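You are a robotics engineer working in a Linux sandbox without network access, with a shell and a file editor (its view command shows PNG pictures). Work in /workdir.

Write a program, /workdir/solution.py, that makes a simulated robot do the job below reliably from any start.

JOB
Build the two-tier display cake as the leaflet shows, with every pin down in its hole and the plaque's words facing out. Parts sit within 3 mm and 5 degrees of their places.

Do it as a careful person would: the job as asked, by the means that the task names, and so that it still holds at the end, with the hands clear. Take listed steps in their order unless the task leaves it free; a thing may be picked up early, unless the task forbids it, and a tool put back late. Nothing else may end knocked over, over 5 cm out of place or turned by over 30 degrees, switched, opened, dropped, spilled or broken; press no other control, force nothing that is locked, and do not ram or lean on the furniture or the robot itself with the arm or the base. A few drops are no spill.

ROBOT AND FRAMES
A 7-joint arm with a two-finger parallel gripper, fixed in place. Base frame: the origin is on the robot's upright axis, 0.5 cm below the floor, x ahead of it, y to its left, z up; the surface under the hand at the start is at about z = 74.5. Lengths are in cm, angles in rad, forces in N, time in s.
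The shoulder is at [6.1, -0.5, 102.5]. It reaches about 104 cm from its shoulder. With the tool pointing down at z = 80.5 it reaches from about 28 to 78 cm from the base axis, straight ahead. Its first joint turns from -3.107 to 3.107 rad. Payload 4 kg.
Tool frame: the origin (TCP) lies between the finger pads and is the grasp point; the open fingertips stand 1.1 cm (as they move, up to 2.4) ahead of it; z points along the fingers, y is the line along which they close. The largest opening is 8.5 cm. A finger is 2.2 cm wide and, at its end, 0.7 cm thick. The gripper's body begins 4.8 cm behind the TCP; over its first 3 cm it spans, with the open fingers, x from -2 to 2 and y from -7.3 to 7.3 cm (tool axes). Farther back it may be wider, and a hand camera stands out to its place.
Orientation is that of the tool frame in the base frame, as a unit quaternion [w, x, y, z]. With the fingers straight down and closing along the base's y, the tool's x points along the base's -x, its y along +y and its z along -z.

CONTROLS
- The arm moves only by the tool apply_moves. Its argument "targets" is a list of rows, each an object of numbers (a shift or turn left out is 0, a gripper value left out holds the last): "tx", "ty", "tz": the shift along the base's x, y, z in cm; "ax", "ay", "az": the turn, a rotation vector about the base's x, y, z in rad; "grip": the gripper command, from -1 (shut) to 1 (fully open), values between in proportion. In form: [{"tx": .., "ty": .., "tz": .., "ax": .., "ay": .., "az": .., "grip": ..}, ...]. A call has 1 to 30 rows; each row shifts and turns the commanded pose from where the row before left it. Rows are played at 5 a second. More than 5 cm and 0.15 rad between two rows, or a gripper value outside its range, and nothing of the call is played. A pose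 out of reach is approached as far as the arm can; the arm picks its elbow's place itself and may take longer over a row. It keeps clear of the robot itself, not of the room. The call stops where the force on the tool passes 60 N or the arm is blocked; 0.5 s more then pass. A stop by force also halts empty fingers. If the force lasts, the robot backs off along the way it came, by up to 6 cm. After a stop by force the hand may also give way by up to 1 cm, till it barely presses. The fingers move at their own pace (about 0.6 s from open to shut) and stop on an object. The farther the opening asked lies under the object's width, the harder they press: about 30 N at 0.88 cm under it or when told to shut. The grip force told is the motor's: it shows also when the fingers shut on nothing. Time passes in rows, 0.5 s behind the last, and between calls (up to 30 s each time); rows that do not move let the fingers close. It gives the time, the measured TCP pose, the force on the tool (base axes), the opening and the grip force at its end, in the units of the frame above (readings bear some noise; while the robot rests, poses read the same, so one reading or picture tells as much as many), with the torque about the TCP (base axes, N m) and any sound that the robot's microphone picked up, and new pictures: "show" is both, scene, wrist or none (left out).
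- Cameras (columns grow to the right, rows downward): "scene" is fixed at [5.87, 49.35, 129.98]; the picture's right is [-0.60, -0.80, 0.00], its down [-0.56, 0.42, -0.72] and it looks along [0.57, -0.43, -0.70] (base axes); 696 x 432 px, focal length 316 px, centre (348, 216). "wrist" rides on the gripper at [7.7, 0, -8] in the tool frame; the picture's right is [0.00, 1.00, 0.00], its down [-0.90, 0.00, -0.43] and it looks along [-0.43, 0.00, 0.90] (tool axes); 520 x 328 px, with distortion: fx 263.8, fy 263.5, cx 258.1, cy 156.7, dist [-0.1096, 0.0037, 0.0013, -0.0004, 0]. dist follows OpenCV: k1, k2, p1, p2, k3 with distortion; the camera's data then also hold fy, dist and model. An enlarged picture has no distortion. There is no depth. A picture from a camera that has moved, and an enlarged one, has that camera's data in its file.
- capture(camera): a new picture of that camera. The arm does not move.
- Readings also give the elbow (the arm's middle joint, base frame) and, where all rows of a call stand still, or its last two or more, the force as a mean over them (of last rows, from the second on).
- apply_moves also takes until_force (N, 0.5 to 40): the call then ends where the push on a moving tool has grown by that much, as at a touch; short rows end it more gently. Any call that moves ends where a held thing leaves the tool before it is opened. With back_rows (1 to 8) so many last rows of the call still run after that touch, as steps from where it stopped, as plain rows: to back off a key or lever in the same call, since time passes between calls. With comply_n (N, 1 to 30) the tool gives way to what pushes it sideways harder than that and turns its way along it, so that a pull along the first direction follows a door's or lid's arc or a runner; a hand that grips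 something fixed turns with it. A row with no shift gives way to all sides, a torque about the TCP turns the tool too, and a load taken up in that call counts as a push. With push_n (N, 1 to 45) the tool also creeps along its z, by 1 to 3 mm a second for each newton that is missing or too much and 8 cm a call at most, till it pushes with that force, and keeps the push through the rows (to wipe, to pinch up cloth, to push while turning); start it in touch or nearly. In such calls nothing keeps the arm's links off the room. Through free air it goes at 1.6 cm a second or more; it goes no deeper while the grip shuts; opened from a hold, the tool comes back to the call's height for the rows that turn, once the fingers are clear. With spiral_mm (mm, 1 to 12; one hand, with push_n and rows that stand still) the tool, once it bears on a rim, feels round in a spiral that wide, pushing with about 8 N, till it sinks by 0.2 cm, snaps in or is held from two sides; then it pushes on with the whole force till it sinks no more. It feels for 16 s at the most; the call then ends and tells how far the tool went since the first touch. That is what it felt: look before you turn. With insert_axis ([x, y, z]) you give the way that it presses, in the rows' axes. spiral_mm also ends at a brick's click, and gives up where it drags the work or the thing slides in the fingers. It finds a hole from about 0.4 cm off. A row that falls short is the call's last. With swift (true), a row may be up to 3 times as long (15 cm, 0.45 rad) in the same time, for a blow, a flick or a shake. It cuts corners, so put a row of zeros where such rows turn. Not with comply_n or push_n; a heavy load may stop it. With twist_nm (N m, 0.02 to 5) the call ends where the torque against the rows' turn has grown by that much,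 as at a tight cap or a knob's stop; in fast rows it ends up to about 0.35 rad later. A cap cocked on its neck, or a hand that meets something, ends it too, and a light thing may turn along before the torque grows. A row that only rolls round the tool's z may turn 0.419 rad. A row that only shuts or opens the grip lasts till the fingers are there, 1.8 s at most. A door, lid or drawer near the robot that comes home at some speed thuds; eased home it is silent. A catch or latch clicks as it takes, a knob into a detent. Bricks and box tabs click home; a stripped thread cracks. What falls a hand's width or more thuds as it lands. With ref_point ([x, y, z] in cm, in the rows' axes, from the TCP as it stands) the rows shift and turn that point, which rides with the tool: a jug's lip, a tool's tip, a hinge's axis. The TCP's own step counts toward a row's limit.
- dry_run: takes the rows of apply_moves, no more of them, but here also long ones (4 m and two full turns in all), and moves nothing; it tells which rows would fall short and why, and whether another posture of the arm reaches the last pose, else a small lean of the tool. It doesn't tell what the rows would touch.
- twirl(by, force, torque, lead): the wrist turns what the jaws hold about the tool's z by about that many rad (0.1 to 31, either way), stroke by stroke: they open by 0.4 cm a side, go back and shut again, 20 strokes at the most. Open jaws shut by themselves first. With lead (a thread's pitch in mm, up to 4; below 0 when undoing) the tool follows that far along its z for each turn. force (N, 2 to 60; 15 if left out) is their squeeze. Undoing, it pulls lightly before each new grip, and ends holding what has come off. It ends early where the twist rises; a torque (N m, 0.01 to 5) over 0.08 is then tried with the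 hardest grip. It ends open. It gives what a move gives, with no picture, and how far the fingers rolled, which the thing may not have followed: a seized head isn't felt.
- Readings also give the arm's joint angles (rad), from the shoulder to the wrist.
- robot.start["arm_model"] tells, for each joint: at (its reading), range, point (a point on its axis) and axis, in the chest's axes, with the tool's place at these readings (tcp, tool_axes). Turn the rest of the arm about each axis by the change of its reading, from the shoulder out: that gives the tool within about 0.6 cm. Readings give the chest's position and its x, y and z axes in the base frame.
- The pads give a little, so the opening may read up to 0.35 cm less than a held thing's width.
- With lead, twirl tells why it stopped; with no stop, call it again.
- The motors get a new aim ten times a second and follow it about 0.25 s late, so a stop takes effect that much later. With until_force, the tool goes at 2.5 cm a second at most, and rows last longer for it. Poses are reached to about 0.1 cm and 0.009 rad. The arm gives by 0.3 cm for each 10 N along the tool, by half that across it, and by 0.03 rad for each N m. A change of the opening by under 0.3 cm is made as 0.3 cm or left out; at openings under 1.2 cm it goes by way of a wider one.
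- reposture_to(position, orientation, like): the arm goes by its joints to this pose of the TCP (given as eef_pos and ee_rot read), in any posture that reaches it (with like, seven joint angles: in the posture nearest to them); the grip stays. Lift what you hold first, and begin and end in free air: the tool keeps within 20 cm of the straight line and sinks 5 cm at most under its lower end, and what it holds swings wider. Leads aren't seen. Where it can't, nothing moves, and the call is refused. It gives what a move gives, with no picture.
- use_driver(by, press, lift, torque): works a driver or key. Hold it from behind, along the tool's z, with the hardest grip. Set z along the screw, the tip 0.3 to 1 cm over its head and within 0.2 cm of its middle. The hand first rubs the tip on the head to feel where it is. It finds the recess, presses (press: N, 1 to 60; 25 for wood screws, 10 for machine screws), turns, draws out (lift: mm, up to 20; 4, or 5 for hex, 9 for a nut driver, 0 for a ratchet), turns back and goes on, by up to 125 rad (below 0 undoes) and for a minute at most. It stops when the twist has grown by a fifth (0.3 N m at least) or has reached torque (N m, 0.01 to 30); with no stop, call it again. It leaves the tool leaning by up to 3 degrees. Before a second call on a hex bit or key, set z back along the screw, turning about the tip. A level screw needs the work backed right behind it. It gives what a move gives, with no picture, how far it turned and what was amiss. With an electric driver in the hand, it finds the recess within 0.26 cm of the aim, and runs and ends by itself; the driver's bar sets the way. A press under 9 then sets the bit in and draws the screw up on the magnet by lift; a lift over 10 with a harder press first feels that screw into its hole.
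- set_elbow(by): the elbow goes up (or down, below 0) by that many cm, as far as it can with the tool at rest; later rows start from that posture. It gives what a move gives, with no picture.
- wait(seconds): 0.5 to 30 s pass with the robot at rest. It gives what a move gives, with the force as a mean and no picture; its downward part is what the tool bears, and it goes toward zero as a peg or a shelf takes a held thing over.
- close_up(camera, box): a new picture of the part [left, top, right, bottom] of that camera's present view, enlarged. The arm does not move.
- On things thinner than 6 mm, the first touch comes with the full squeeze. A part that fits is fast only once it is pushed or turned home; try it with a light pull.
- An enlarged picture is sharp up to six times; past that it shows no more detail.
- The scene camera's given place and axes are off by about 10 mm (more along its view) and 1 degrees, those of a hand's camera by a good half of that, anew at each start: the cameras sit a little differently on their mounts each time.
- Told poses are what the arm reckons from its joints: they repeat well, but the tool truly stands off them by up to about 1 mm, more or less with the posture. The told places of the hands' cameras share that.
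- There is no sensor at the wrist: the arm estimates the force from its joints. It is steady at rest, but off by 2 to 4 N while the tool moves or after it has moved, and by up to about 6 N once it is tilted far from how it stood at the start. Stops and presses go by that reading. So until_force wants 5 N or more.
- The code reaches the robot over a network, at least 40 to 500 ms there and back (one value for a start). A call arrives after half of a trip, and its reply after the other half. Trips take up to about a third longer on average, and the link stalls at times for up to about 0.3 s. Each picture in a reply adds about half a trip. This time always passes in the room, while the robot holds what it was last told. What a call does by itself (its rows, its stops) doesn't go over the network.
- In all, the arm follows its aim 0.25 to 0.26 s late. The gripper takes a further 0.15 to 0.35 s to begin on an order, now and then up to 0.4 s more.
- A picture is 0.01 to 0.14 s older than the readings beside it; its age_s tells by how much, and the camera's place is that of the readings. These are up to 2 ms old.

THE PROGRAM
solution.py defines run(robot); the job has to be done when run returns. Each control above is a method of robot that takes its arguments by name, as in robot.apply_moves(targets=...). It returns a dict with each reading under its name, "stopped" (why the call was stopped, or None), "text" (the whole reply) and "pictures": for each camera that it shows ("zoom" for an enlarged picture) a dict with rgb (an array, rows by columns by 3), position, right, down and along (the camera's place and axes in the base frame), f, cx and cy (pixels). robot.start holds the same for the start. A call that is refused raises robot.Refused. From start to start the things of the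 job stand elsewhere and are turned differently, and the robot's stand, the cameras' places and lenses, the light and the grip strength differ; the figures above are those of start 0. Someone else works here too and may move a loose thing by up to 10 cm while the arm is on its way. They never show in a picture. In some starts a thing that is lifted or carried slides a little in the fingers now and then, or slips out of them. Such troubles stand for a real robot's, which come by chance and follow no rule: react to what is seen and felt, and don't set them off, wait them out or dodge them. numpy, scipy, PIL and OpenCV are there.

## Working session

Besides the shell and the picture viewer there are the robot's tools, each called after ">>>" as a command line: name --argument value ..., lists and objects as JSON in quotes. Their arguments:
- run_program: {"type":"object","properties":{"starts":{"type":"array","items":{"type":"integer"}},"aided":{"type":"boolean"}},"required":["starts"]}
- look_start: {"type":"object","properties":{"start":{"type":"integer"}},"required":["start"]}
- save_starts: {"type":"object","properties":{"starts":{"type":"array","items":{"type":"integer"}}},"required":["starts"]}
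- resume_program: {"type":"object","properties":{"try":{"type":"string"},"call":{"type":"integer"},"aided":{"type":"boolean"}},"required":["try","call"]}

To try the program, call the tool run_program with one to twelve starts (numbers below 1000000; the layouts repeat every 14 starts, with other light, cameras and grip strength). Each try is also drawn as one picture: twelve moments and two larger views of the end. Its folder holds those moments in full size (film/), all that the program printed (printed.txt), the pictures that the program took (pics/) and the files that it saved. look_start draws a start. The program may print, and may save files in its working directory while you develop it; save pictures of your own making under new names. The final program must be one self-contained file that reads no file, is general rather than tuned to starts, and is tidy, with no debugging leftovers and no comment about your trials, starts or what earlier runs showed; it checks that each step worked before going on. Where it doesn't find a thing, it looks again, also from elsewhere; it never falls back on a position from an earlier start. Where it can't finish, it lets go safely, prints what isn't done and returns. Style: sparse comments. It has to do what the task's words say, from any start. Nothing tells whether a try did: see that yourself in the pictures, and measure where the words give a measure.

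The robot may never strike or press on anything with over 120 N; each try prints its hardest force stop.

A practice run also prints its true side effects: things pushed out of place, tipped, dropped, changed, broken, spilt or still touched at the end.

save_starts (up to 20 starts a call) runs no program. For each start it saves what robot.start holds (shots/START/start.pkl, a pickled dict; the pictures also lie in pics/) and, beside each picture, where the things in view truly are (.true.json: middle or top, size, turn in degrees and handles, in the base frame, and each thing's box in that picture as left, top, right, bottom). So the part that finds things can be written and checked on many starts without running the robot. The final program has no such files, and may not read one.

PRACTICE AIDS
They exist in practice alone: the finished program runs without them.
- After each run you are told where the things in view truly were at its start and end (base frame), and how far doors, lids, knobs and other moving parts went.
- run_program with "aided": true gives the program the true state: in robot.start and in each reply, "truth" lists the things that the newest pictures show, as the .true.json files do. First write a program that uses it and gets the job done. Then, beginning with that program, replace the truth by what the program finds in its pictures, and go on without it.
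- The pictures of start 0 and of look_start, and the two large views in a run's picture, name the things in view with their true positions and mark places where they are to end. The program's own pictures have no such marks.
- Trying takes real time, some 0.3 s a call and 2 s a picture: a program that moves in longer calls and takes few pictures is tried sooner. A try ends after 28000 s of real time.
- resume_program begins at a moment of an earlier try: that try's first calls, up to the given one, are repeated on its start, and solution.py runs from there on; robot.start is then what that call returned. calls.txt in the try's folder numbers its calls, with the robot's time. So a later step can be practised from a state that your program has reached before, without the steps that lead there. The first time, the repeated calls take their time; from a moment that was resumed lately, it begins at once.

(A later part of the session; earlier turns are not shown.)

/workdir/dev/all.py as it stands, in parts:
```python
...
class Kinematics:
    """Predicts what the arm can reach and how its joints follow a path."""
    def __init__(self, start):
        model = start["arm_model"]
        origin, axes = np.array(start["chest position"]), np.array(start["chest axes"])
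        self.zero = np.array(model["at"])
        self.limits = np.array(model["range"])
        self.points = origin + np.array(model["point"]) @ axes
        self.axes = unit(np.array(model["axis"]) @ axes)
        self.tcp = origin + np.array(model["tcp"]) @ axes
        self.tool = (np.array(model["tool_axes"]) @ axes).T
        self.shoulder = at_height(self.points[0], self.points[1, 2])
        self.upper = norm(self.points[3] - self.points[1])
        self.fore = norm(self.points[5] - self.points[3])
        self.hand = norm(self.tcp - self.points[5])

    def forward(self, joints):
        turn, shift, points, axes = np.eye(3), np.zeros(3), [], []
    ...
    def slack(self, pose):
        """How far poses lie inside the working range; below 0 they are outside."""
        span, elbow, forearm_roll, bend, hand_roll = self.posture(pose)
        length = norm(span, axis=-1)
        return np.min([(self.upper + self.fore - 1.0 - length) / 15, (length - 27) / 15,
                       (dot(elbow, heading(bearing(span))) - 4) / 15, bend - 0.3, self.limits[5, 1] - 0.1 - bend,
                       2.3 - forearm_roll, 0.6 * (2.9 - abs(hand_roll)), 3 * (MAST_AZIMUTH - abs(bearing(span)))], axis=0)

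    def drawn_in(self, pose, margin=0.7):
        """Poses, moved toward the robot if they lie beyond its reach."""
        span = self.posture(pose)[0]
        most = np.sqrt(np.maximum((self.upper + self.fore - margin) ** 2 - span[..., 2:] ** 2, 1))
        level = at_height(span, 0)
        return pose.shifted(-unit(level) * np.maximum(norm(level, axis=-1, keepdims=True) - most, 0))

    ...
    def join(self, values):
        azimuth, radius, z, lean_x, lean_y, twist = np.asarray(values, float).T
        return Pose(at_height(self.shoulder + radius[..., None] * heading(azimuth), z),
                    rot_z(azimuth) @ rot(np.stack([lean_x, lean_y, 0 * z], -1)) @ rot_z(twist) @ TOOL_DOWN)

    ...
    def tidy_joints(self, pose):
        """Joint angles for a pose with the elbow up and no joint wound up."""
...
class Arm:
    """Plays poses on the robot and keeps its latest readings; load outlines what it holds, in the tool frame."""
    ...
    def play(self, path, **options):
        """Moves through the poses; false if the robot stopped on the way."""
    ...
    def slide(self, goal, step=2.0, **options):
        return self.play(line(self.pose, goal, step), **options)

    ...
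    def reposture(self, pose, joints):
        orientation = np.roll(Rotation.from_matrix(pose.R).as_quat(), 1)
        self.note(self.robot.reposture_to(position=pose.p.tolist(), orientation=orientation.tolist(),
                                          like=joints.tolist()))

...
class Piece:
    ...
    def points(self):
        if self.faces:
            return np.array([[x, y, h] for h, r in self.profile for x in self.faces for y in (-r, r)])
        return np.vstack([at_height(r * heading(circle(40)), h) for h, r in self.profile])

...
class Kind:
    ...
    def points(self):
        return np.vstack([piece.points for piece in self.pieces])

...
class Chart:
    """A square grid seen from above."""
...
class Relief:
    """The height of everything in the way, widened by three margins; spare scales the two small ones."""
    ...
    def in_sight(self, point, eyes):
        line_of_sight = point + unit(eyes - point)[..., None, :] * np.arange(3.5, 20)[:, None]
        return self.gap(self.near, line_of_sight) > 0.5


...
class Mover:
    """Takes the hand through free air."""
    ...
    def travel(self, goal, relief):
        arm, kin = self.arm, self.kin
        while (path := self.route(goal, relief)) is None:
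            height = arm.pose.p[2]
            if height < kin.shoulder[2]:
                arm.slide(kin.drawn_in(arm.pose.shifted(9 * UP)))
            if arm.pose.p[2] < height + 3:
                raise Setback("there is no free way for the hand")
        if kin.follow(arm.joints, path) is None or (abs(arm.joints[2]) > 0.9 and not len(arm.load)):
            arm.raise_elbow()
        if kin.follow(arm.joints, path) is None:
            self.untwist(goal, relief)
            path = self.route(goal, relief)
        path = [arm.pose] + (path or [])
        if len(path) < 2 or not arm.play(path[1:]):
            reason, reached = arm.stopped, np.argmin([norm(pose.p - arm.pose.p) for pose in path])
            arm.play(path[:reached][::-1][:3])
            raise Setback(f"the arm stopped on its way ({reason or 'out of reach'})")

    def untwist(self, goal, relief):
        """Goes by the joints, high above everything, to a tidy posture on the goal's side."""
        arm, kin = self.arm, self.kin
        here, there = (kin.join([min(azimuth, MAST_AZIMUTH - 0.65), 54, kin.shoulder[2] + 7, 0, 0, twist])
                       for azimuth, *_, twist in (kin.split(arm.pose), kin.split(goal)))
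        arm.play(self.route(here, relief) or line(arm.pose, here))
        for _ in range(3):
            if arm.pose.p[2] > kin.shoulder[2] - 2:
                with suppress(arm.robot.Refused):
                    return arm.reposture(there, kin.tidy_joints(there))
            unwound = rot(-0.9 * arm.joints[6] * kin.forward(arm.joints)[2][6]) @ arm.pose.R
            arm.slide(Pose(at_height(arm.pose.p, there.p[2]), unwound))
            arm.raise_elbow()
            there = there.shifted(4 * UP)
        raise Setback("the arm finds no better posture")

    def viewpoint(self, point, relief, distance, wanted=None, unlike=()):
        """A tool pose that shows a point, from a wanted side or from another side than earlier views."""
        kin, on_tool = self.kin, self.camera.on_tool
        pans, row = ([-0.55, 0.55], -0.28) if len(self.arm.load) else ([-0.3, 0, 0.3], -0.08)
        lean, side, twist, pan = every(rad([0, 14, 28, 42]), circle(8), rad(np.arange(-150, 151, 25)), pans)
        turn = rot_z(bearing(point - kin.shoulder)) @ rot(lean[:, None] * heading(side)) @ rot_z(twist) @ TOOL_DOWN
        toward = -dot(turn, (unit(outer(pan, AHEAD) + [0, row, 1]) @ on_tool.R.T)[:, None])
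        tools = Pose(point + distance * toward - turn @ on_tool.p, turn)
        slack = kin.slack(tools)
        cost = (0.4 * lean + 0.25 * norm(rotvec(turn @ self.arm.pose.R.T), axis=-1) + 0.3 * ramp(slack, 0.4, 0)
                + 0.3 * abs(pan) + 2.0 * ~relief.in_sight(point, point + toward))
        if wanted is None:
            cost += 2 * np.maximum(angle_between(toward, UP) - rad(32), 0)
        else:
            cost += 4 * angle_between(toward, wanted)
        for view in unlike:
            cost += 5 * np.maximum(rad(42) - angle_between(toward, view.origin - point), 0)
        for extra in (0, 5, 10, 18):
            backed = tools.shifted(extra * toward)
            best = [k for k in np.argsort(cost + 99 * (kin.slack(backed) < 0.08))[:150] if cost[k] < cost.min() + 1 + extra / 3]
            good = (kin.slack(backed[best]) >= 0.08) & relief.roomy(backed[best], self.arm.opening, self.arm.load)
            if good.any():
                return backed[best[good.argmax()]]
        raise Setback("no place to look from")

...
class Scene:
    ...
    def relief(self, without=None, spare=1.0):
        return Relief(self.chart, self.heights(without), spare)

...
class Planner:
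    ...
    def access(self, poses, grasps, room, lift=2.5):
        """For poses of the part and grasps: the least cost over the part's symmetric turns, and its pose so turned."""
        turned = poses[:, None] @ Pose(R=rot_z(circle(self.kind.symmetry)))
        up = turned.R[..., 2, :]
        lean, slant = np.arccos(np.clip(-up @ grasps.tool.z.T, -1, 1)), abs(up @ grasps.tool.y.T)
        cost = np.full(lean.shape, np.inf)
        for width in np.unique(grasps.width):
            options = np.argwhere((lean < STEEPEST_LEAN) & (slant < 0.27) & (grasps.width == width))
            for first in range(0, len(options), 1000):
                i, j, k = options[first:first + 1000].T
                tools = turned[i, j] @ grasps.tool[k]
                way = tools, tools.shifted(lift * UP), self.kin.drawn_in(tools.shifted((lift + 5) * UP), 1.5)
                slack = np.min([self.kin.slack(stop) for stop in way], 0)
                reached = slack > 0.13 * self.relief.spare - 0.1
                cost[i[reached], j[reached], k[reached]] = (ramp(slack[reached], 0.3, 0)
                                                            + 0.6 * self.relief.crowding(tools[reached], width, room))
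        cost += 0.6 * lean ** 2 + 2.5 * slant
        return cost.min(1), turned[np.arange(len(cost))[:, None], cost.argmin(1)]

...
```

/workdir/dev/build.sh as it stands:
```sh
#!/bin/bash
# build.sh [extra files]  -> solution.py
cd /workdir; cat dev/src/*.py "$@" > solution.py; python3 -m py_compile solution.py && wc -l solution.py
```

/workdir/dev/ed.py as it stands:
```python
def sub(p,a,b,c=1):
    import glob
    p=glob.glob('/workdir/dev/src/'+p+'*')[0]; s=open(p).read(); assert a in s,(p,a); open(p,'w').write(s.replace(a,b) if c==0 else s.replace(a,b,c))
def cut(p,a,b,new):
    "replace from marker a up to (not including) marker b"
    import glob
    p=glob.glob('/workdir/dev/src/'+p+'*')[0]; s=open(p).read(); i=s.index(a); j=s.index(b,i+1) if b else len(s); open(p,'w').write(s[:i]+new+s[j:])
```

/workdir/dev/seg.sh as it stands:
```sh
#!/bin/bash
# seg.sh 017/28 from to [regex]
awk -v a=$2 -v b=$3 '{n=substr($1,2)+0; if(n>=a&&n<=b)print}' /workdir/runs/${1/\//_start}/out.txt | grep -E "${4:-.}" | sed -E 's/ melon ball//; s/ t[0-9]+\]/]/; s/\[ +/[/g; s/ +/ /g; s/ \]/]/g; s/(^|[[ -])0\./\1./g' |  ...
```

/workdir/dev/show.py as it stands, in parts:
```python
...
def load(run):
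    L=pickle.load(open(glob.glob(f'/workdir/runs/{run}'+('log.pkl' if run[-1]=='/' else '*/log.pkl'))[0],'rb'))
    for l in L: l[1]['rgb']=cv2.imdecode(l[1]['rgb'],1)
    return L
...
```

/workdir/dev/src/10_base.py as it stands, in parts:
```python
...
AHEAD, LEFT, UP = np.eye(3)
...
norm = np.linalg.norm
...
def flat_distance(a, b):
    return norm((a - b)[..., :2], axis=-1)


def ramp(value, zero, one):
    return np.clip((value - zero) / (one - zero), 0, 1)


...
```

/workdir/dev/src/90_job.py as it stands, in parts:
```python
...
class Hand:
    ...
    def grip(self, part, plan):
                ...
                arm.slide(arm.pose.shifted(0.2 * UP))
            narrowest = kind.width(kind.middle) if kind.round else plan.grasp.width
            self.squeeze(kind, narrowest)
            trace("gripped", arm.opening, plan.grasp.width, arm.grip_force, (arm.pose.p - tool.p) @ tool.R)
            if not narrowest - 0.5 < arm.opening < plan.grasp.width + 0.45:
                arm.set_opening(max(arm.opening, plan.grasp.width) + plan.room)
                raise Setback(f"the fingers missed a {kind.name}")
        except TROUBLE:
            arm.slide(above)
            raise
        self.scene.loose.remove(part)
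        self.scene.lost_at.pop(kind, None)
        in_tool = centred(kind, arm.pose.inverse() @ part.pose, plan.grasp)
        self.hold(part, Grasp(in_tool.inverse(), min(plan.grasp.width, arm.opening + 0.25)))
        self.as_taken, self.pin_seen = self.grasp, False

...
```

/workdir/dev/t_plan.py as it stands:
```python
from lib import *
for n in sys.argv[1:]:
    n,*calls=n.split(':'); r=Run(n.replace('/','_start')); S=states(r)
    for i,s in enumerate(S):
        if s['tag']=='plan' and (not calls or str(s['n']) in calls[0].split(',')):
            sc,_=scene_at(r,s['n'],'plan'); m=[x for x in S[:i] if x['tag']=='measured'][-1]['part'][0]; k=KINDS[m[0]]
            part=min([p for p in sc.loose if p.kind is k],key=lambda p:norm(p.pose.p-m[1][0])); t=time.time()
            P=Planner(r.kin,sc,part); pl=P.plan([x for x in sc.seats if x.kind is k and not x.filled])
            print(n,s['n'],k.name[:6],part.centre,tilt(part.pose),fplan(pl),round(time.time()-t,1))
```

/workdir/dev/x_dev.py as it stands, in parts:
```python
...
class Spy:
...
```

>>> run_program --starts '[71,73,74,75,76,77,78,79]' --aided true

```text
start 71: the program ran to its end; ended at 1686 s after 698 calls; force stops 0; side effects: none; picture: runs/036_start71/film.png
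truly, at the start (base frame, cm): large display cake middle [45.1, -36.4, 77.3], turned -126.0 degrees; wax strawberry middle [49.8, 5.4, 74.7], turned -42.0 degrees; green melon ball middle [70.4, 0.2, 74.9], turned -31.0 degrees; orange melon ball middle [59.0, -32.4, 74.4], turned 113.0 degrees; wax strawberry middle [81.8, -12.3, 74.7], turned -89.0 degrees; green melon ball middle [48.1, -6.4, 74.4], turned 58.0 degrees; orange melon ball middle [20.5, -33.1, 74.4], turned 179.0 degrees; wax strawberry middle [49.7, -21.1, 74.7], turned 17.0 degrees; green melon ball middle [41.8, 0.7, 75.2], turned 49.0 degrees; orange melon ball middle [69.5, -6.9, 75.2], turned -173.0 degrees; cake pillar middle [7.9, -63.8, 74.4], turned 122.0 degrees; cake pillar middle [15.2, -73.9, 76.5], turned 106.0 degrees; cake pillar middle [8.5, -67.3, 76.5], turned 60.0 degrees; small display cake middle [47.1, -65.8, 78.3], turned -98.0 degrees; birthday candle middle [10.7, -57.8, 77.9], turned 50.0 degrees; birthday candle middle [26.1, -46.8, 77.9], turned 50.0 degrees
truly, at the end (base frame, cm): large display cake middle [45.1, -36.4, 77.3], turned -126.0 degrees; wax strawberry middle [39.3, -32.3, 82.0], turned 10.0 degrees; green melon ball middle [49.1, -42.3, 81.7], turned -63.0 degrees; orange melon ball middle [43.3, -29.5, 81.7], turned 46.0 degrees; wax strawberry middle [51.5, -33.5, 82.0], turned -113.0 degrees; green melon ball middle [38.0, -36.9, 81.7], turned 104.0 degrees; orange melon ball middle [51.9, -38.4, 81.7], turned 176.0 degrees; wax strawberry middle [44.4, -43.5, 82.0], turned -38.0 degrees; green melon ball middle [48.1, -30.0, 81.7], turned -65.0 degrees; orange melon ball middle [39.9, -41.4, 81.7], turned 26.0 degrees; cake pillar middle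 [45.5, -32.9, 82.9], turned -104.0 degrees; cake pillar middle [48.0, -38.6, 82.9], turned 69.0 degrees; cake pillar middle [41.8, -38.0, 82.9], turned 140.0 degrees; small display cake middle [45.1, -36.5, 90.0], turned -126.0 degrees; birthday candle middle [46.6, -39.9, 93.3], turned 13.0 degrees; birthday candle middle [42.9, -39.5, 93.3], turned 58.0 degrees
[698 p232 t1686] END 20 real 1148 cpu 87

start 73: the program ran to its end; ended at 1393 s after 676 calls; force stops 0; side effects: none; picture: runs/036_start73/film.png
truly, at the start (base frame, cm): large display cake middle [63.3, 17.7, 77.8], turned -87.0 degrees; wax strawberry middle [69.6, 56.8, 75.2], turned -2.0 degrees; green melon ball middle [64.4, 36.3, 75.7], turned 151.0 degrees; orange melon ball middle [65.5, 41.3, 74.9], turned -64.0 degrees; wax strawberry middle [40.2, 26.3, 75.2], turned 78.0 degrees; green melon ball middle [32.1, 49.3, 74.9], turned 152.0 degrees; orange melon ball middle [50.7, 22.5, 74.9], turned 119.0 degrees; wax strawberry middle [40.0, 4.4, 75.2], turned 54.0 degrees; green melon ball middle [28.7, 51.4, 75.1], turned -99.0 degrees; orange melon ball middle [66.9, 30.2, 75.4], turned -127.0 degrees; cake pillar middle [47.9, -0.9, 77.0], turned 17.0 degrees; cake pillar middle [45.3, -11.7, 77.0], turned 15.0 degrees; cake pillar middle [73.7, 0.8, 77.0], turned -157.0 degrees; small display cake middle [84.5, -0.2, 78.8], turned -87.0 degrees; birthday candle middle [59.9, -24.6, 78.4], turned 112.0 degrees; birthday candle middle [57.4, -5.8, 78.4], turned 112.0 degrees
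truly, at the end (base frame, cm): large display cake middle [63.3, 17.7, 77.8], turned -87.0 degrees; green melon ball middle [70.1, 15.6, 82.2], turned -58.0 degrees; wax strawberry middle [66.5, 24.0, 82.5], turned 48.0 degrees; green melon ball middle [61.7, 24.6, 82.2], turned 159.0 degrees; orange melon ball middle [69.8, 20.4, 82.2], turned -75.0 degrees; wax strawberry middle [56.2, 17.3, 82.5], turned -150.0 degrees; green melon ball middle [58.1, 12.8, 82.2], turned 3.0 degrees; orange melon ball middle [57.6, 21.9, 82.2], turned 174.0 degrees; cake pillar middle [61.3, 20.7, 83.4], turned 66.0 degrees; cake pillar middle [61.7, 14.4, 83.4], turned -130.0 degrees; small display cake middle [63.3, 17.6, 90.5], turned -86.0 degrees; birthday candle middle [63.5, 13.9, 93.8], turned 146.0 degrees; birthday candle middle [66.6, 16.0, 93.8], turned 160.0 degrees; birthday candle middle [63.0, 21.3, 93.8], turned -109.0 degrees; birthday candle middle [60.2, 15.6, 93.8], turned 11.0 degrees; birthday candle middle [59.9, 19.3, 93.8], turned 145.0 degrees
[676 p228 t1393] END 20 real 996 cpu 92

start 74: the program ran to its end; ended at 1678 s after 849 calls; force stops 0; side effects: none; picture: runs/036_start74/film.png
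truly, at the start (base frame, cm): large display cake middle [45.5, 45.9, 77.6], turned -57.0 degrees; wax strawberry middle [13.0, 73.5, 75.0], turned 128.0 degrees; green melon ball middle [35.1, 33.1, 75.5], turned -150.0 degrees; orange melon ball middle [6.1, 59.6, 75.0], turned 158.0 degrees; wax strawberry middle [20.1, 34.9, 75.1], turned 46.0 degrees; green melon ball middle [12.2, 50.4, 75.5], turned 168.0 degrees; orange melon ball middle [29.4, 87.7, 75.5], turned 82.0 degrees; wax strawberry middle [23.0, 85.6, 75.1], turned 32.0 degrees; green melon ball middle [44.7, 61.8, 74.7], turned -20.0 degrees; orange melon ball middle [39.0, 57.1, 75.5], turned 127.0 degrees; cake pillar middle [37.9, 10.1, 76.9], turned 46.0 degrees; cake pillar middle [36.2, 17.7, 76.9], turned -83.0 degrees; cake pillar middle [61.1, 1.8, 76.9], turned -175.0 degrees; small display cake middle [68.8, 27.6, 78.7], turned -34.0 degrees; birthday candle middle [50.5, 6.8, 78.2], turned 122.0 degrees; birthday candle middle [44.7, 24.9, 78.2], turned 122.0 degrees
truly, at the end (base frame, cm): large display cake middle [45.5, 45.9, 77.6], turned -57.0 degrees; wax strawberry middle [51.8, 42.7, 82.4], turned 49.0 degrees; green melon ball middle [40.6, 51.0, 82.1], turned 79.0 degrees; orange melon ball middle [49.8, 51.5, 82.1], turned -102.0 degrees; wax strawberry middle [39.5, 42.0, 82.4], turned -135.0 degrees; green melon ball middle [43.4, 39.1, 82.1], turned 141.0 degrees; orange melon ball middle [38.4, 46.7, 82.1], turned -11.0 degrees; wax strawberry middle [45.1, 52.9, 82.4], turned -48.0 degrees; green melon ball middle [52.4, 47.4, 82.1], turned 17.0 degrees; orange melon ball middle [48.3, 39.3, 82.1], turned -46.0 degrees; cake pillar middle [45.7, 42.3, 83.2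], turned -11.0 degrees; small display cake middle [45.6, 45.9, 90.3], turned -57.0 degrees; birthday candle middle [43.6, 49.0, 93.7], turned 137.0 degrees; birthday candle middle [49.2, 46.0, 93.7], turned -146.0 degrees; birthday candle middle [47.6, 42.8, 93.7], turned -41.0 degrees; birthday candle middle [41.9, 45.7, 93.7], turned -131.0 degrees
[849 p264 t1678] END 20 real 1197 cpu 98

start 75: the program ran to its end; ended at 1420 s after 737 calls; force stops 0; side effects: none; picture: runs/036_start75/film.png
truly, at the start (base frame, cm): large display cake middle [40.8, 43.6, 78.6], turned -55.0 degrees; wax strawberry middle [34.7, 60.7, 76.0], turned -145.0 degrees; green melon ball middle [12.6, 50.8, 76.5], turned -95.0 degrees; orange melon ball middle [4.5, 54.9, 76.5], turned -138.0 degrees; wax strawberry middle [27.6, 73.4, 76.0], turned -150.0 degrees; green melon ball middle [-4.5, 70.1, 75.7], turned 142.0 degrees; orange melon ball middle [10.4, 78.3, 75.7], turned 66.0 degrees; wax strawberry middle [41.2, 63.9, 76.0], turned -176.0 degrees; green melon ball middle [28.6, 38.1, 76.4], turned -10.0 degrees; orange melon ball middle [16.3, 35.4, 75.7], turned 158.0 degrees; cake pillar middle [37.9, 11.2, 77.8], turned 27.0 degrees; cake pillar middle [64.4, -1.3, 77.8], turned -16.0 degrees; cake pillar middle [30.4, 24.2, 77.8], turned -16.0 degrees; small display cake middle [65.1, 34.1, 79.6], turned 49.0 degrees; birthday candle middle [51.5, 4.5, 79.2], turned 125.0 degrees; birthday candle middle [44.7, 22.2, 79.2], turned 125.0 degrees
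truly, at the end (base frame, cm): large display cake middle [40.8, 43.6, 78.6], turned -55.0 degrees; wax strawberry middle [35.0, 39.5, 83.3], turned -125.0 degrees; green melon ball middle [39.0, 36.8, 83.0], turned -130.0 degrees; orange melon ball middle [44.9, 49.4, 83.0], turned 97.0 degrees; wax strawberry middle [40.2, 50.7, 83.3], turned -37.0 degrees; green melon ball middle [47.6, 45.5, 83.0], turned 116.0 degrees; orange melon ball middle [43.9, 37.1, 83.0], turned -99.0 degrees; wax strawberry middle [47.3, 40.6, 83.3], turned 94.0 degrees; green melon ball middle [35.8, 48.6, 83.0], turned 84.0 degrees; orange melon ball middle [33.7, 44.2, 83.0], turned -109.0 degrees; cake pillar middle [37.6, 45.1, 84.2], turned 106.0 degrees; cake pillar middle [43.8, 45.7, 84.2], turned -175.0 degrees; cake pillar middle [41.2, 40.0, 84.2], turned 141.0 degrees; small display cake middle [40.8, 43.6, 91.3], turned 64.0 degrees; birthday candle middle [44.5, 43.9, 94.6], turned 44.0 degrees; birthday candle middle [42.9, 40.5, 94.6], turned -51.0 degrees
[737 p235 t1420] END 20 real 1039 cpu 91

start 76: the program ran to its end; ended at 1516 s after 744 calls; force stops 0; side effects: none; picture: runs/036_start76/film.png
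truly, at the start (base frame, cm): large display cake middle [45.7, 52.4, 76.9], turned 125.0 degrees; wax strawberry middle [41.8, 71.2, 74.4], turned -77.0 degrees; green melon ball middle [25.6, 48.5, 74.0], turned -36.0 degrees; orange melon ball middle [14.5, 55.7, 74.8], turned -108.0 degrees; wax strawberry middle [19.7, 83.4, 74.3], turned -168.0 degrees; green melon ball middle [11.9, 55.4, 74.8], turned -179.0 degrees; orange melon ball middle [12.1, 52.9, 74.2], turned 122.0 degrees; wax strawberry middle [27.5, 84.5, 74.3], turned 5.0 degrees; green melon ball middle [5.9, 73.5, 74.8], turned 30.0 degrees; orange melon ball middle [32.2, 49.4, 74.8], turned -24.0 degrees; cake pillar middle [31.5, 28.4, 76.1], turned 171.0 degrees; cake pillar middle [28.8, 33.1, 76.1], turned 72.0 degrees; cake pillar middle [63.8, 14.8, 76.1], turned 126.0 degrees; small display cake middle [58.7, 35.2, 77.9], turned -125.0 degrees; birthday candle middle [48.9, 11.0, 77.5], turned 128.0 degrees; birthday candle middle [41.3, 28.3, 77.5], turned 128.0 degrees
truly, at the end (base frame, cm): large display cake middle [45.7, 52.4, 76.9], turned 125.0 degrees; wax strawberry middle [39.3, 55.4, 81.7], turned 7.0 degrees; green melon ball middle [47.6, 59.3, 81.3], turned 150.0 degrees; wax strawberry middle [46.4, 45.3, 81.7], turned 50.0 degrees; green melon ball middle [50.7, 47.4, 81.3], turned 16.0 degrees; orange melon ball middle [41.7, 46.6, 81.3], turned -124.0 degrees; green melon ball middle [38.9, 50.5, 81.3], turned 11.0 degrees; orange melon ball middle [42.7, 58.8, 81.3], turned 11.0 degrees; cake pillar middle [42.8, 50.4, 82.5], turned 25.0 degrees; small display cake middle [45.7, 52.5, 89.6], turned -116.0 degrees; birthday candle middle [49.4, 52.8, 92.9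], turned 57.0 degrees; birthday candle middle [42.0, 52.2, 92.9], turned -154.0 degrees; birthday candle middle [43.6, 55.5, 92.9], turned -47.0 degrees; birthday candle middle [47.8, 49.4, 92.9], turned -33.0 degrees; birthday candle middle [47.4, 55.8, 92.9], turned -63.0 degrees; birthday candle middle [44.2, 49.1, 92.9], turned -62.0 degrees
[744 p233 t1516] END 20 real 1072 cpu 103

start 77: the program ran to its end; ended at 1358 s after 611 calls; force stops 0; side effects: cake orange is still touched; picture: runs/036_start77/film.png
truly, at the start (base frame, cm): large display cake middle [47.2, 55.4, 78.7], turned -131.0 degrees; wax strawberry middle [22.4, 52.9, 76.1], turned -141.0 degrees; green melon ball middle [9.0, 58.4, 76.7], turned 17.0 degrees; orange melon ball middle [36.3, 45.3, 75.8], turned -35.0 degrees; wax strawberry middle [40.8, 39.5, 76.1], turned -139.0 degrees; green melon ball middle [24.5, 81.6, 76.6], turned -130.0 degrees; orange melon ball middle [19.6, 49.6, 75.8], turned -126.0 degrees; wax strawberry middle [13.4, 83.0, 76.1], turned -98.0 degrees; green melon ball middle [13.4, 72.7, 75.8], turned 105.0 degrees; orange melon ball middle [30.9, 78.9, 75.8], turned 167.0 degrees; cake pillar middle [64.4, 9.8, 77.9], turned -94.0 degrees; cake pillar middle [38.8, 29.0, 77.9], turned -80.0 degrees; cake pillar middle [71.9, 16.9, 77.9], turned 120.0 degrees; small display cake middle [67.5, 41.2, 79.7], turned -9.0 degrees; birthday candle middle [61.1, 18.6, 79.3], turned 140.0 degrees; birthday candle middle [49.9, 34.0, 79.3], turned 140.0 degrees
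truly, at the end (base frame, cm): large display cake middle [47.2, 55.4, 78.7], turned -131.0 degrees; wax strawberry middle [41.9, 60.1, 83.4], turned -20.0 degrees; green melon ball middle [40.1, 55.6, 83.1], turned 164.0 degrees; orange melon ball middle [35.3, 45.0, 115.3], turned -164.0 degrees; wax strawberry middle [54.0, 57.7, 83.4], turned 80.0 degrees; green melon ball middle [50.9, 61.5, 83.1], turned -162.0 degrees; orange melon ball middle [46.2, 62.4, 83.1], turned -126.0 degrees; wax strawberry middle [45.8, 48.5, 83.4], turned -119.0 degrees; green melon ball middle [50.7, 49.2, 83.1], turned -176.0 degrees; orange melon ball middle [30.9, 78.9, 75.8], turned 167.0 degrees; cake pillar middle [64.4, 9.8, 77.9], turned -94.0 degrees; cake pillar middle [38.8, 29.0, 77.9], turned -80.0 degrees; cake pillar middle [71.9, 16.9, 77.9], turned 120.0 degrees; small display cake middle [67.5, 41.2, 79.7], turned -9.0 degrees; birthday candle middle [61.1, 18.6, 79.3], turned 140.0 degrees; birthday candle middle [49.9, 34.0, 79.3], turned 140.0 degrees
[465 p141 t1172] SETBACK the arm finds no better posture
[473 p141 t1187] SETBACK the arm finds no better posture
[481 p141 t1201] SETBACK the arm finds no better posture
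[489 p141 t1216] SETBACK the arm finds no better posture
[497 p141 t1231] SETBACK the arm finds no better posture
[569 p141 t1358] END 8 real 835 cpu 69

start 78: the program ran to its end; ended at 463 s after 288 calls; force stops 0; side effects: cake red is still touched; picture: runs/036_start78/film.png
truly, at the start (base frame, cm): large display cake middle [47.6, 39.8, 77.0], turned -38.0 degrees; green melon ball middle [39.7, 67.8, 74.1], turned -25.0 degrees; orange melon ball middle [21.8, 39.6, 74.1], turned -140.0 degrees; wax strawberry middle [29.1, 68.6, 74.4], turned 80.0 degrees; wax strawberry middle [25.4, 28.6, 74.4], turned -121.0 degrees; green melon ball middle [43.3, 25.4, 74.9], turned -65.0 degrees; cake pillar middle [58.9, 20.3, 76.2], turned -143.0 degrees; cake pillar middle [41.2, 15.0, 76.2], turned -94.0 degrees; cake pillar middle [54.3, 23.8, 76.2], turned 179.0 degrees; small display cake middle [71.5, 30.5, 78.0], turned -28.0 degrees; birthday candle middle [64.3, 0.0, 77.6], turned 138.0 degrees; birthday candle middle [53.8, 15.7, 77.6], turned 138.0 degrees; birthday candle middle [57.2, 12.7, 77.6], turned 138.0 degrees; birthday candle middle [60.6, 9.6, 77.6], turned 138.0 degrees; birthday candle middle [64.0, 6.5, 77.6], turned 138.0 degrees; birthday candle middle [67.4, 3.4, 77.6], turned 138.0 degrees
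truly, at the end (base frame, cm): large display cake middle [47.6, 39.8, 77.0], turned -38.0 degrees; wax strawberry middle [11.4, 64.6, 74.4], turned 74.0 degrees; green melon ball middle [39.7, 67.8, 74.1], turned -25.0 degrees; orange melon ball middle [21.8, 39.6, 74.1], turned -140.0 degrees; wax strawberry middle [29.1, 68.6, 74.4], turned 80.0 degrees; green melon ball middle [22.8, 75.4, 74.1], turned 114.0 degrees; orange melon ball middle [9.3, 62.0, 74.9], turned -75.0 degrees; wax strawberry middle [22.2, 51.9, 115.7], turned 166.0 degrees; green melon ball middle [43.3, 25.4, 74.9], turned -65.0 degrees; orange melon ball middle [7.4, 48.7, 74.1], turned -78.0 degrees; cake pillar middle [58.9, 20.3, 76.2], turned -143.0 degrees; cake pillar middle [41.2, 15.0, 76.2], turned -94.0 degrees; cake pillar middle [54.3, 23.8, 76.2], turned 179.0 degrees; small display cake middle [71.5, 30.5, 78.0], turned -28.0 degrees; birthday candle middle [64.3, 0.0, 77.6], turned 138.0 degrees; birthday candle middle [53.8, 15.7, 77.6], turned 138.0 degrees
[142 p50 t322] SETBACK the arm finds no better posture
[150 p50 t332] SETBACK the arm finds no better posture
[158 p50 t343] SETBACK the arm finds no better posture
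[166 p50 t354] SETBACK the arm finds no better posture
[174 p50 t365] SETBACK the arm finds no better posture
[246 p50 t462] END 1 real 357 cpu 41

start 79: the program ran to its end; ended at 1611 s after 752 calls; force stops 0; side effects: none; picture: runs/036_start79/film.png
truly, at the start (base frame, cm): large display cake middle [53.2, 15.9, 78.6], turned -87.0 degrees; wax strawberry middle [68.6, 41.5, 76.0], turned -160.0 degrees; green melon ball middle [43.1, 54.7, 76.2], turned 80.0 degrees; orange melon ball middle [40.5, 33.0, 75.7], turned 106.0 degrees; wax strawberry middle [28.6, 36.9, 76.0], turned 102.0 degrees; green melon ball middle [42.1, 51.9, 76.5], turned -168.0 degrees; orange melon ball middle [35.6, 27.7, 75.7], turned 61.0 degrees; wax strawberry middle [35.1, 47.2, 76.0], turned -171.0 degrees; green melon ball middle [34.5, 33.0, 75.7], turned -122.0 degrees; orange melon ball middle [65.6, 36.5, 75.9], turned -84.0 degrees; cake pillar middle [32.3, -6.3, 77.8], turned 76.0 degrees; cake pillar middle [38.0, 5.9, 77.8], turned 128.0 degrees; cake pillar middle [31.8, 14.0, 77.8], turned -164.0 degrees; small display cake middle [64.3, -7.2, 79.6], turned 34.0 degrees; birthday candle middle [39.6, -23.6, 79.2], turned 91.0 degrees; birthday candle middle [44.1, -5.1, 79.2], turned 91.0 degrees
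truly, at the end (base frame, cm): large display cake middle [53.2, 15.9, 78.6], turned -87.0 degrees; wax strawberry middle [57.1, 10.0, 83.3], turned -15.0 degrees; green melon ball middle [60.0, 13.9, 83.0], turned 48.0 degrees; orange melon ball middle [52.4, 8.8, 83.0], turned 96.0 degrees; wax strawberry middle [46.1, 15.5, 83.3], turned 32.0 degrees; green melon ball middle [48.1, 11.1, 83.0], turned -65.0 degrees; orange melon ball middle [59.8, 18.7, 83.0], turned 27.0 degrees; wax strawberry middle [56.4, 22.2, 83.3], turned 18.0 degrees; green melon ball middle [51.6, 22.8, 83.0], turned -140.0 degrees; orange melon ball middle [47.5, 20.2, 83.0], turned 1.0 degrees; cake pillar middle [51.7, 12.7, 84.2], turned 139.0 degrees; cake pillar middle [56.8, 16.1, 84.2], turned -122.0 degrees; cake pillar middle [51.3, 18.9, 84.2], turned -69.0 degrees; small display cake middle [53.2, 15.9, 91.3], turned 34.0 degrees; birthday candle middle [50.1, 13.9, 94.6], turned -86.0 degrees; birthday candle middle [56.5, 14.3, 94.6], turned 139.0 degrees
[366 p125 t806] SETBACK the fingers did not get down to a orange melon ball
[752 p258 t1610] END 20 real 1137 cpu 103
```

```bash
cd /workdir; W=260 dev/seg.sh 036/78 110 151; W=260 dev/seg.sh 036/77 435 466; grep -h REFUSED runs/03[06]*/out.txt | cut -d']' -f2- | cut -c1-200 | sort | uniq -c | sort -rn | head
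```

```text
[110 p44] gripped 2.52 2.7 29.9 [.03 -.12 -.03]
[112 p45] in hand strawberry [17.66 64.94 78.32] tilt 113.3 <true [-.01 -.02 -.02] tilt 110> [-. -.02 -.01] [.05 -.18 -.39]
[115 p45] felt [-.06 .03 -.08] True F[1.5 .3 .7]
[123 p48] measured strawberry [18.4 65.78 74.36] tilt 110.5 <true [-.02 . -.04] tilt 110> 3
[123 p48] plan cost 3.00 lean 56 gamma 55 skew 0 gc .60 room 1.3 seat [-3.55 6.15 .]
[125 p48] set_elbow [1.71 .81 .28 1.43 -.01 .76 -1.87]
[127 p48] reposture_to [1.26 .57 -.02 .93 .02 1.65 .54]
[130 p49] last look [-.01 .01 .01]
[132 p49] gripped 2.48 2.7 30.0 [-.05 -.07 -.03]
[134 p50] in hand strawberry [18.37 65.71 78.32] tilt 110.7 <true [.01 -.03 -.01] tilt 110> [-.05 -.02 -.] [.01 .16 -.02]
[135 p50] set_elbow [.92 .99 -.25 1.8 1.12 -.59 -.29]
[136 p50] REFUSED reposture_to it found no way there; nothing moved
[138 p50] set_elbow [1.38 .58 .25 .92 3. -1.67 -.4]
[138 p50] REFUSED reposture_to it found no way there; nothing moved
[140 p50] set_elbow [1.42 .6 .39 .76 2.92 -1.81 -.01]
[140 p50] REFUSED reposture_to it found no way there; nothing moved
[142 p50] set_elbow [1.41 .65 .47 .53 2.84 -2. .]
[142 p50] SETBACK the arm finds no better posture
[143 p50] set_elbow [1.41 .65 .47 .53 2.84 -2. .]
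[144 p50] REFUSED reposture_to it found no way there; nothing moved
[146 p50] set_elbow [1.38 .57 .25 .93 3. -1.65 -.08]
[146 p50] REFUSED reposture_to it found no way there; nothing moved
[148 p50] set_elbow [1.42 .59 .38 .78 2.92 -1.8 .02]
[148 p50] REFUSED reposture_to it found no way there; nothing moved
[150 p50] set_elbow [1.41 .64 .46 .57 2.85 -1.97 .01]
[150 p50] SETBACK the arm finds no better posture
[151 p50] set_elbow [1.41 .64 .46 .57 2.85 -1.97 .01]
[435 p135] felt [.06 .01 -.05] True F[.5 1.8 2.3]
[436 p135] press [.06 .03 -.05] F[.4 .1 8.7]
[439 p136] seated True orange [46.18 62.47 83.77] tilt .0 <true [.02 -.07 -.12] tilt 0> [.02 .02 -.08]
[446 p139] measured orange [35.78 45.07 76.13] tilt 60.7 <true [.1 .01 -.06] tilt 60> 3
[446 p139] plan cost 1.42 lean 36 gamma 25 skew 0 gc .21 room 1.3 seat [1.23 6.99 .]
[448 p139] set_elbow [1.06 .8 . 1.26 . 1.08 -.95]
[450 p139] reposture_to [.99 .57 -.01 .93 .01 1.65 -.51]
[453 p140] last look [-.01 .08 .02]
[455 p140] gripped 2.6 2.7 26.5 [-.02 . .03]
[457 p141] in hand orange [35.76 44.96 80.06] tilt 60.7 <true [.01 .12 .01] tilt 62> [-.06 .05 .04] [-.93 -.08 .43]
[458 p141] set_elbow [1.43 .68 .29 2.08 -1.29 -.25 .58]
[459 p141] REFUSED reposture_to it found no way there; nothing moved
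[461 p141] set_elbow [.81 .59 -.39 .92 -2.94 -1.65 .34]
[461 p141] REFUSED reposture_to it found no way there; nothing moved
[463 p141] set_elbow [.85 .61 -.35 .76 -2.95 -1.79 .05]
[463 p141] REFUSED reposture_to it found no way there; nothing moved
[465 p141] set_elbow [.91 .64 -.26 .55 -2.98 -1.96 .04]
[465 p141] SETBACK the arm finds no better posture
[466 p141] set_elbow [.91 .64 -.26 .55 -2.98 -1.96 .04]
     84  REFUSED reposture_to it found no way there; nothing moved
```

```bash
cd /workdir/dev; python3 - <<'E'
from ed import *
sub('60_',"""                with suppress(arm.robot.Refused):
                    return arm.reposture(there, kin.tidy_joints(there))
""","""                with suppress(arm.robot.Refused):
                    return arm.reposture(there, kin.tidy_joints(there))
                with suppress(arm.robot.Refused):
                    return self.turn_wrist_over(kin.tidy_joints(there))
""")
sub('60_',"""    def viewpoint(self""",'''    def turn_wrist_over(self, joints):
        """Goes to a posture in short steps, rolling the forearm while the wrist is straight and high."""
        stops = np.array([self.arm.joints, self.arm.joints, joints, joints])
        stops[1:3, [1, 3]] = 0.3, 1.4
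        stops[1:3, 5] = 0.25 * np.sign(stops[1:3, 5])
        for start, end in zip(stops, stops[1:]):
            for step in np.linspace(start, end, 4)[1:]:
                pose = self.kin.forward(step)[0]
                if pose.p[2] > self.kin.shoulder[2] - 2:
                    self.arm.reposture(pose, step)

    def viewpoint(self''')
E
cat > /tmp/t.py <<'E'

def run(robot):
    SPY[0]=robot=Spy(robot)
    arm=Arm(robot); kin=Kinematics(robot.start); m=Mover(arm,None,kin)
    chart=Chart(30*AHEAD,90,.5); relief=Relief(chart,np.full(chart.points.shape[:2],80.))
    print(arm.joints, arm.pose.p)
    m.untwist(kin.join([0.7,50,100,0,0,0.5]),relief); print(arm.pose.p,arm.opening)
E
cd ..; cat dev/mkresume.py; sed -n 134,138p runs/036_start78/calls.txt
```

```text
"mkresume.py RUN n [extra harness] : builds solution.py that goes on from the scene known at call n of RUN"
from lib import *
import base64,zlib,subprocess
r=Run(sys.argv[1].replace('/','_start')); n=int(sys.argv[2]); S=[s for s in states(r) if s['n']<=n]; s=dict(S[-1]); s['maps']=[x['maps'] for x in S if x['maps']][-1]; s['cake0']=S[0]['cake']
data=base64.b64encode(zlib.compress(pickle.dumps((s,{k:r.start[k] for k in('arm_model','chest position','chest axes')},np.load(r.dir+'/cal.npy')))))
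code='''
import base64,zlib
def xrun(robot):
    s,st,x=pickle.loads(zlib.decompress(base64.b64decode(%r)))
    robot.start={**robot.wait(seconds=0.5),**st}; robot.start['pictures']=robot.capture(camera='wrist')['pictures']
    arm=Arm(robot); cam=Camera(robot,arm); sv=Surveyor(Mover(arm,cam,Kinematics(robot.start)))
    cam.mount.set(x[:6]); cam.casts={'wrist':x[10:13],'zoom':x[13:16]}; cam.on_tool=Pose(x[16:19],rot(x[19:22]))
    sc=sv.scene=Scene(Pose(*s['cake0']),s['leaflet'] and Pose(*s['leaflet'])); sc.cake=Pose(*s['cake']); m=s['maps']
    sc.racks,sc.furniture,b=[cv2.imdecode(x,0)/8. for x in m[1]]; sc.bare=b>0; sc.known_top=m[2]
    for seat,f in zip(sc.seats,s['filled']): seat.filled=f
    K={k.name:k for k in (PLAQUE,STRAWBERRY,GREEN_BALL,ORANGE_BALL,PILLAR,CANDLE,SMALL_CAKE)}
    sc.loose=[Part(K[k],Pose(*p),me) for k,p,me in s['loose']]
    trace('scene',sv); b=Builder(sv); xbefore(b)
    try: b.recover(); b.build()
    except Setback as e: print('Stopped',e)
    finally: b.withdraw()
def xbefore(b): pass
'''%data
open('/tmp/x.py','w').write(open('/workdir/dev/x_dev.py').read()+code+''.join(open(f).read() for f in sys.argv[3:]))
subprocess.run(['/workdir/dev/build.sh','/tmp/x.py'])
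134 300.0 s close_up
135 305.4 s set_elbow
136 309.7 s apply_moves
137 314.6 s apply_moves
138 316.2 s set_elbow
```

```bash
cd /workdir; python3 - <<'E'
import pickle
S,st=pickle.load(open('runs/036_start78/state.pkl','rb'))
st={k:st[k] for k in('arm_model','chest position','chest axes')}
open('/tmp/t.py','w').write('''

def run(robot):
    robot.start={**robot.wait(seconds=0.5),**%r}; robot.start['pictures']={}
    SPY[0]=robot=Spy(robot)
    arm=Arm(robot); kin=Kinematics(robot.start); m=Mover(arm,None,kin)
    chart=Chart(30*AHEAD,90,.5); relief=Relief(chart,np.full(chart.points.shape[:2],80.))
    print(arm.joints, arm.pose.p)
    m.untwist(kin.join([0.7,50,100,0,0,0.5]),relief); print(arm.pose.p,arm.opening)
'''%st)
E
dev/build.sh dev/x_dev.py /tmp/t.py
```

```text
2393 solution.py
```

>>> resume_program --try "036_start78" --call 136

```text
start 78: the program ran to its end; ended at 338 s after 12 calls; force stops 0; side effects: cake red is still touched; picture: runs/037_start78/film.png
truly, at the start (base frame, cm): large display cake middle [47.6, 39.8, 77.0], turned -38.0 degrees; green melon ball middle [39.7, 67.8, 74.1], turned -25.0 degrees; orange melon ball middle [21.8, 39.6, 74.1], turned -140.0 degrees; wax strawberry middle [29.1, 68.6, 74.4], turned 80.0 degrees; wax strawberry middle [25.4, 28.6, 74.4], turned -121.0 degrees; green melon ball middle [43.3, 25.4, 74.9], turned -65.0 degrees; cake pillar middle [58.9, 20.3, 76.2], turned -143.0 degrees; cake pillar middle [41.2, 15.0, 76.2], turned -94.0 degrees; cake pillar middle [54.3, 23.8, 76.2], turned 179.0 degrees; small display cake middle [71.5, 30.5, 78.0], turned -28.0 degrees; birthday candle middle [64.3, 0.0, 77.6], turned 138.0 degrees; birthday candle middle [53.8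, 15.7, 77.6], turned 138.0 degrees; birthday candle middle [57.2, 12.7, 77.6], turned 138.0 degrees; birthday candle middle [60.6, 9.6, 77.6], turned 138.0 degrees; birthday candle middle [64.0, 6.5, 77.6], turned 138.0 degrees; birthday candle middle [67.4, 3.4, 77.6], turned 138.0 degrees
truly, at the end (base frame, cm): large display cake middle [47.6, 39.8, 77.0], turned -38.0 degrees; wax strawberry middle [11.4, 64.6, 74.4], turned 74.0 degrees; orange melon ball middle [21.8, 39.6, 74.1], turned -140.0 degrees; orange melon ball middle [9.3, 62.0, 74.9], turned -75.0 degrees; wax strawberry middle [47.2, 34.4, 107.7], turned -12.0 degrees; green melon ball middle [43.3, 25.4, 74.9], turned -65.0 degrees; orange melon ball middle [7.4, 48.7, 74.1], turned -78.0 degrees; cake pillar middle [58.9, 20.3, 76.2], turned -143.0 degrees; cake pillar middle [41.2, 15.0, 76.2], turned -94.0 degrees; cake pillar middle [54.3, 23.8, 76.2], turned 179.0 degrees; small display cake middle [71.5, 30.5, 78.0], turned -28.0 degrees; birthday candle middle [64.3, 0.0, 77.6], turned 138.0 degrees; birthday candle middle [53.8, 15.7, 77.6], turned 138.0 degrees; birthday candle middle [57.2, 12.7, 77.6], turned 138.0 degrees; birthday candle middle [60.6, 9.6, 77.6], turned 138.0 degrees; birthday candle middle [64.0, 6.5, 77.6], turned 138.0 degrees
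[ 1.59  0.62  0.73  0.94  2.74 -1.71 -2.35] [ 21.96  51.71 109.47]
[1 p-1 t313] REFUSED reposture_to it found no way there; nothing moved
[2 p-1 t316] reposture_to [ 1.61  0.51  0.76  1.1   2.72 -1.22 -2.33]
[3 p-1 t318] reposture_to [ 1.61  0.41  0.77  1.25  2.7  -0.74 -2.31]
[4 p-1 t320] reposture_to [ 1.64  0.31  0.81  1.41  2.63 -0.26 -2.25]
[5 p-1 t324] reposture_to [ 1.31  0.3   0.51  1.4   1.81 -0.09 -1.38]
[6 p-1 t328] reposture_to [ 1.    0.3   0.26  1.4   0.93  0.08 -0.47]
[7 p-1 t331] reposture_to [ 0.68  0.3  -0.02  1.4   0.05  0.26  0.46]
[8 p-1 t334] reposture_to [ 0.67  0.39 -0.04  1.24  0.04  0.71  0.48]
[9 p-1 t336] reposture_to [ 0.69  0.48 -0.01  1.08  0.    1.18  0.5 ]
[10 p-1 t338] reposture_to [ 0.69  0.57 -0.01  0.92  0.01  1.66  0.5 ]
[ 47.28  34.82 109.46] 2.48
```

```bash
cd /workdir/dev; python3 - <<'E'
from ed import *
sub('20_',"""        self.hand = norm(self.tcp - self.points[5])
""","""        self.hand = norm(self.tcp - self.points[5])
        self.failures = []
""")
sub('20_',"""    def drawn_in(self""",'''    def misgiving(self, pose):
        """A cost for poses that resemble those at which something has failed."""
        return sum(1.2 * (flat_distance(pose.p, failed.p) < 3) * (pose.z @ failed.z > 0.94) * (abs(pose.y @ failed.y) > 0.9)
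                   for failed in self.failures)

    def drawn_in(self''')
sub('60_',"""            if arm.pose.p[2] < height + 3:
                raise""","""            if arm.pose.p[2] < height + 3:
                kin.failures.append(goal)
                raise""")
sub('60_',"""            arm.play(path[:reached][::-1][:3])
""","""            arm.play(path[:reached][::-1][:3])
            kin.failures.append(goal)
""")
sub('60_',"""2.0 * ~relief.in_sight(point, point + toward))""","""2.0 * ~relief.in_sight(point, point + toward) + kin.misgiving(tools))""")
sub('80_',"""                cost[i[reached], j[reached], k[reached]] = (ramp(slack[reached], 0.3, 0)
                                                            + 0.6 * self.relief.crowding(tools[reached], width, room))
""","""                i, j, k, tools, slack = (values[reached] for values in (i, j, k, tools, slack))
                crowding = self.relief.crowding(tools, width, room)
                cost[i, j, k] = ramp(slack, 0.3, 0) + 0.6 * crowding + self.kin.misgiving(tools)
""")
sub('90_',"""            arm.slide(above)
            raise
""","""            arm.slide(above)
            self.kin.failures.append(tool)
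            raise
""")
E
cd ..; dev/build.sh dev/x_dev.py; python3 dev/t_plan.py 036/79 | head -5; W=200 dev/seg.sh 036/79 352 368
```

```text
2394 solution.py
036/79 59 plaque [ 53.5  -21.96  78.43] 0.0 cost 0.47 lean 4 gamma 4 skew 0 gc 0.00 room 1.3 seat [10.8  0.  -5.6] 0.4
036/79 92 strawb [28.39 36.85 75.8 ] 110.4 cost 5.61 lean 3 gamma 113 skew 0 gc 0.33 room 1.3 HOP [ 52.76 -35.23  75.83] tilt 87.0 1.8
036/79 112 strawb [ 52.02 -36.36  75.8 ] 87.0 cost 1.09 lean 32 gamma 55 skew 0 gc 0.35 room 1.3 seat [7.1 0.  0. ] 0.7
036/79 137 strawb [35.16 47.46 75.84] 111.0 cost 5.66 lean 1 gamma -112 skew 0 gc 0.33 room 1.3 HOP [ 52.76 -35.23  75.83] tilt 87.0 1.7
036/79 157 strawb [ 51.51 -36.49  75.8 ] 110.1 cost 1.95 lean 55 gamma 55 skew 0 gc 0.60 room 1.3 seat [-3.55 -6.15  0.  ] 0.4
[354 p121] seated True orange [59.77 18.69 83.61] tilt .0 <true [.03 .01 -.06] tilt 0> [-. .03 -.07]
[360 p124] measured orange [40.99 32.93 75.81] tilt 62.2 <true [-.02 -.04 .14] tilt 61> 3
[360 p124] plan cost 6.53 lean 10 gamma -20 skew -50 gc 1.58 room 1.3 HOP [34.35 40.69 75.27] tilt 60.0
[364 p125] last look [-. -.05 -.03]
[365 p125] STOP stopped in row 6: the force on the tool changed by as much as was asked; the commanded pose now lies on the row's line, as far along as the tool got [41.59, 32.88, 79.22] F[-1.9 -1.9 1
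[366 p125] SETBACK the fingers did not get down to a orange
```

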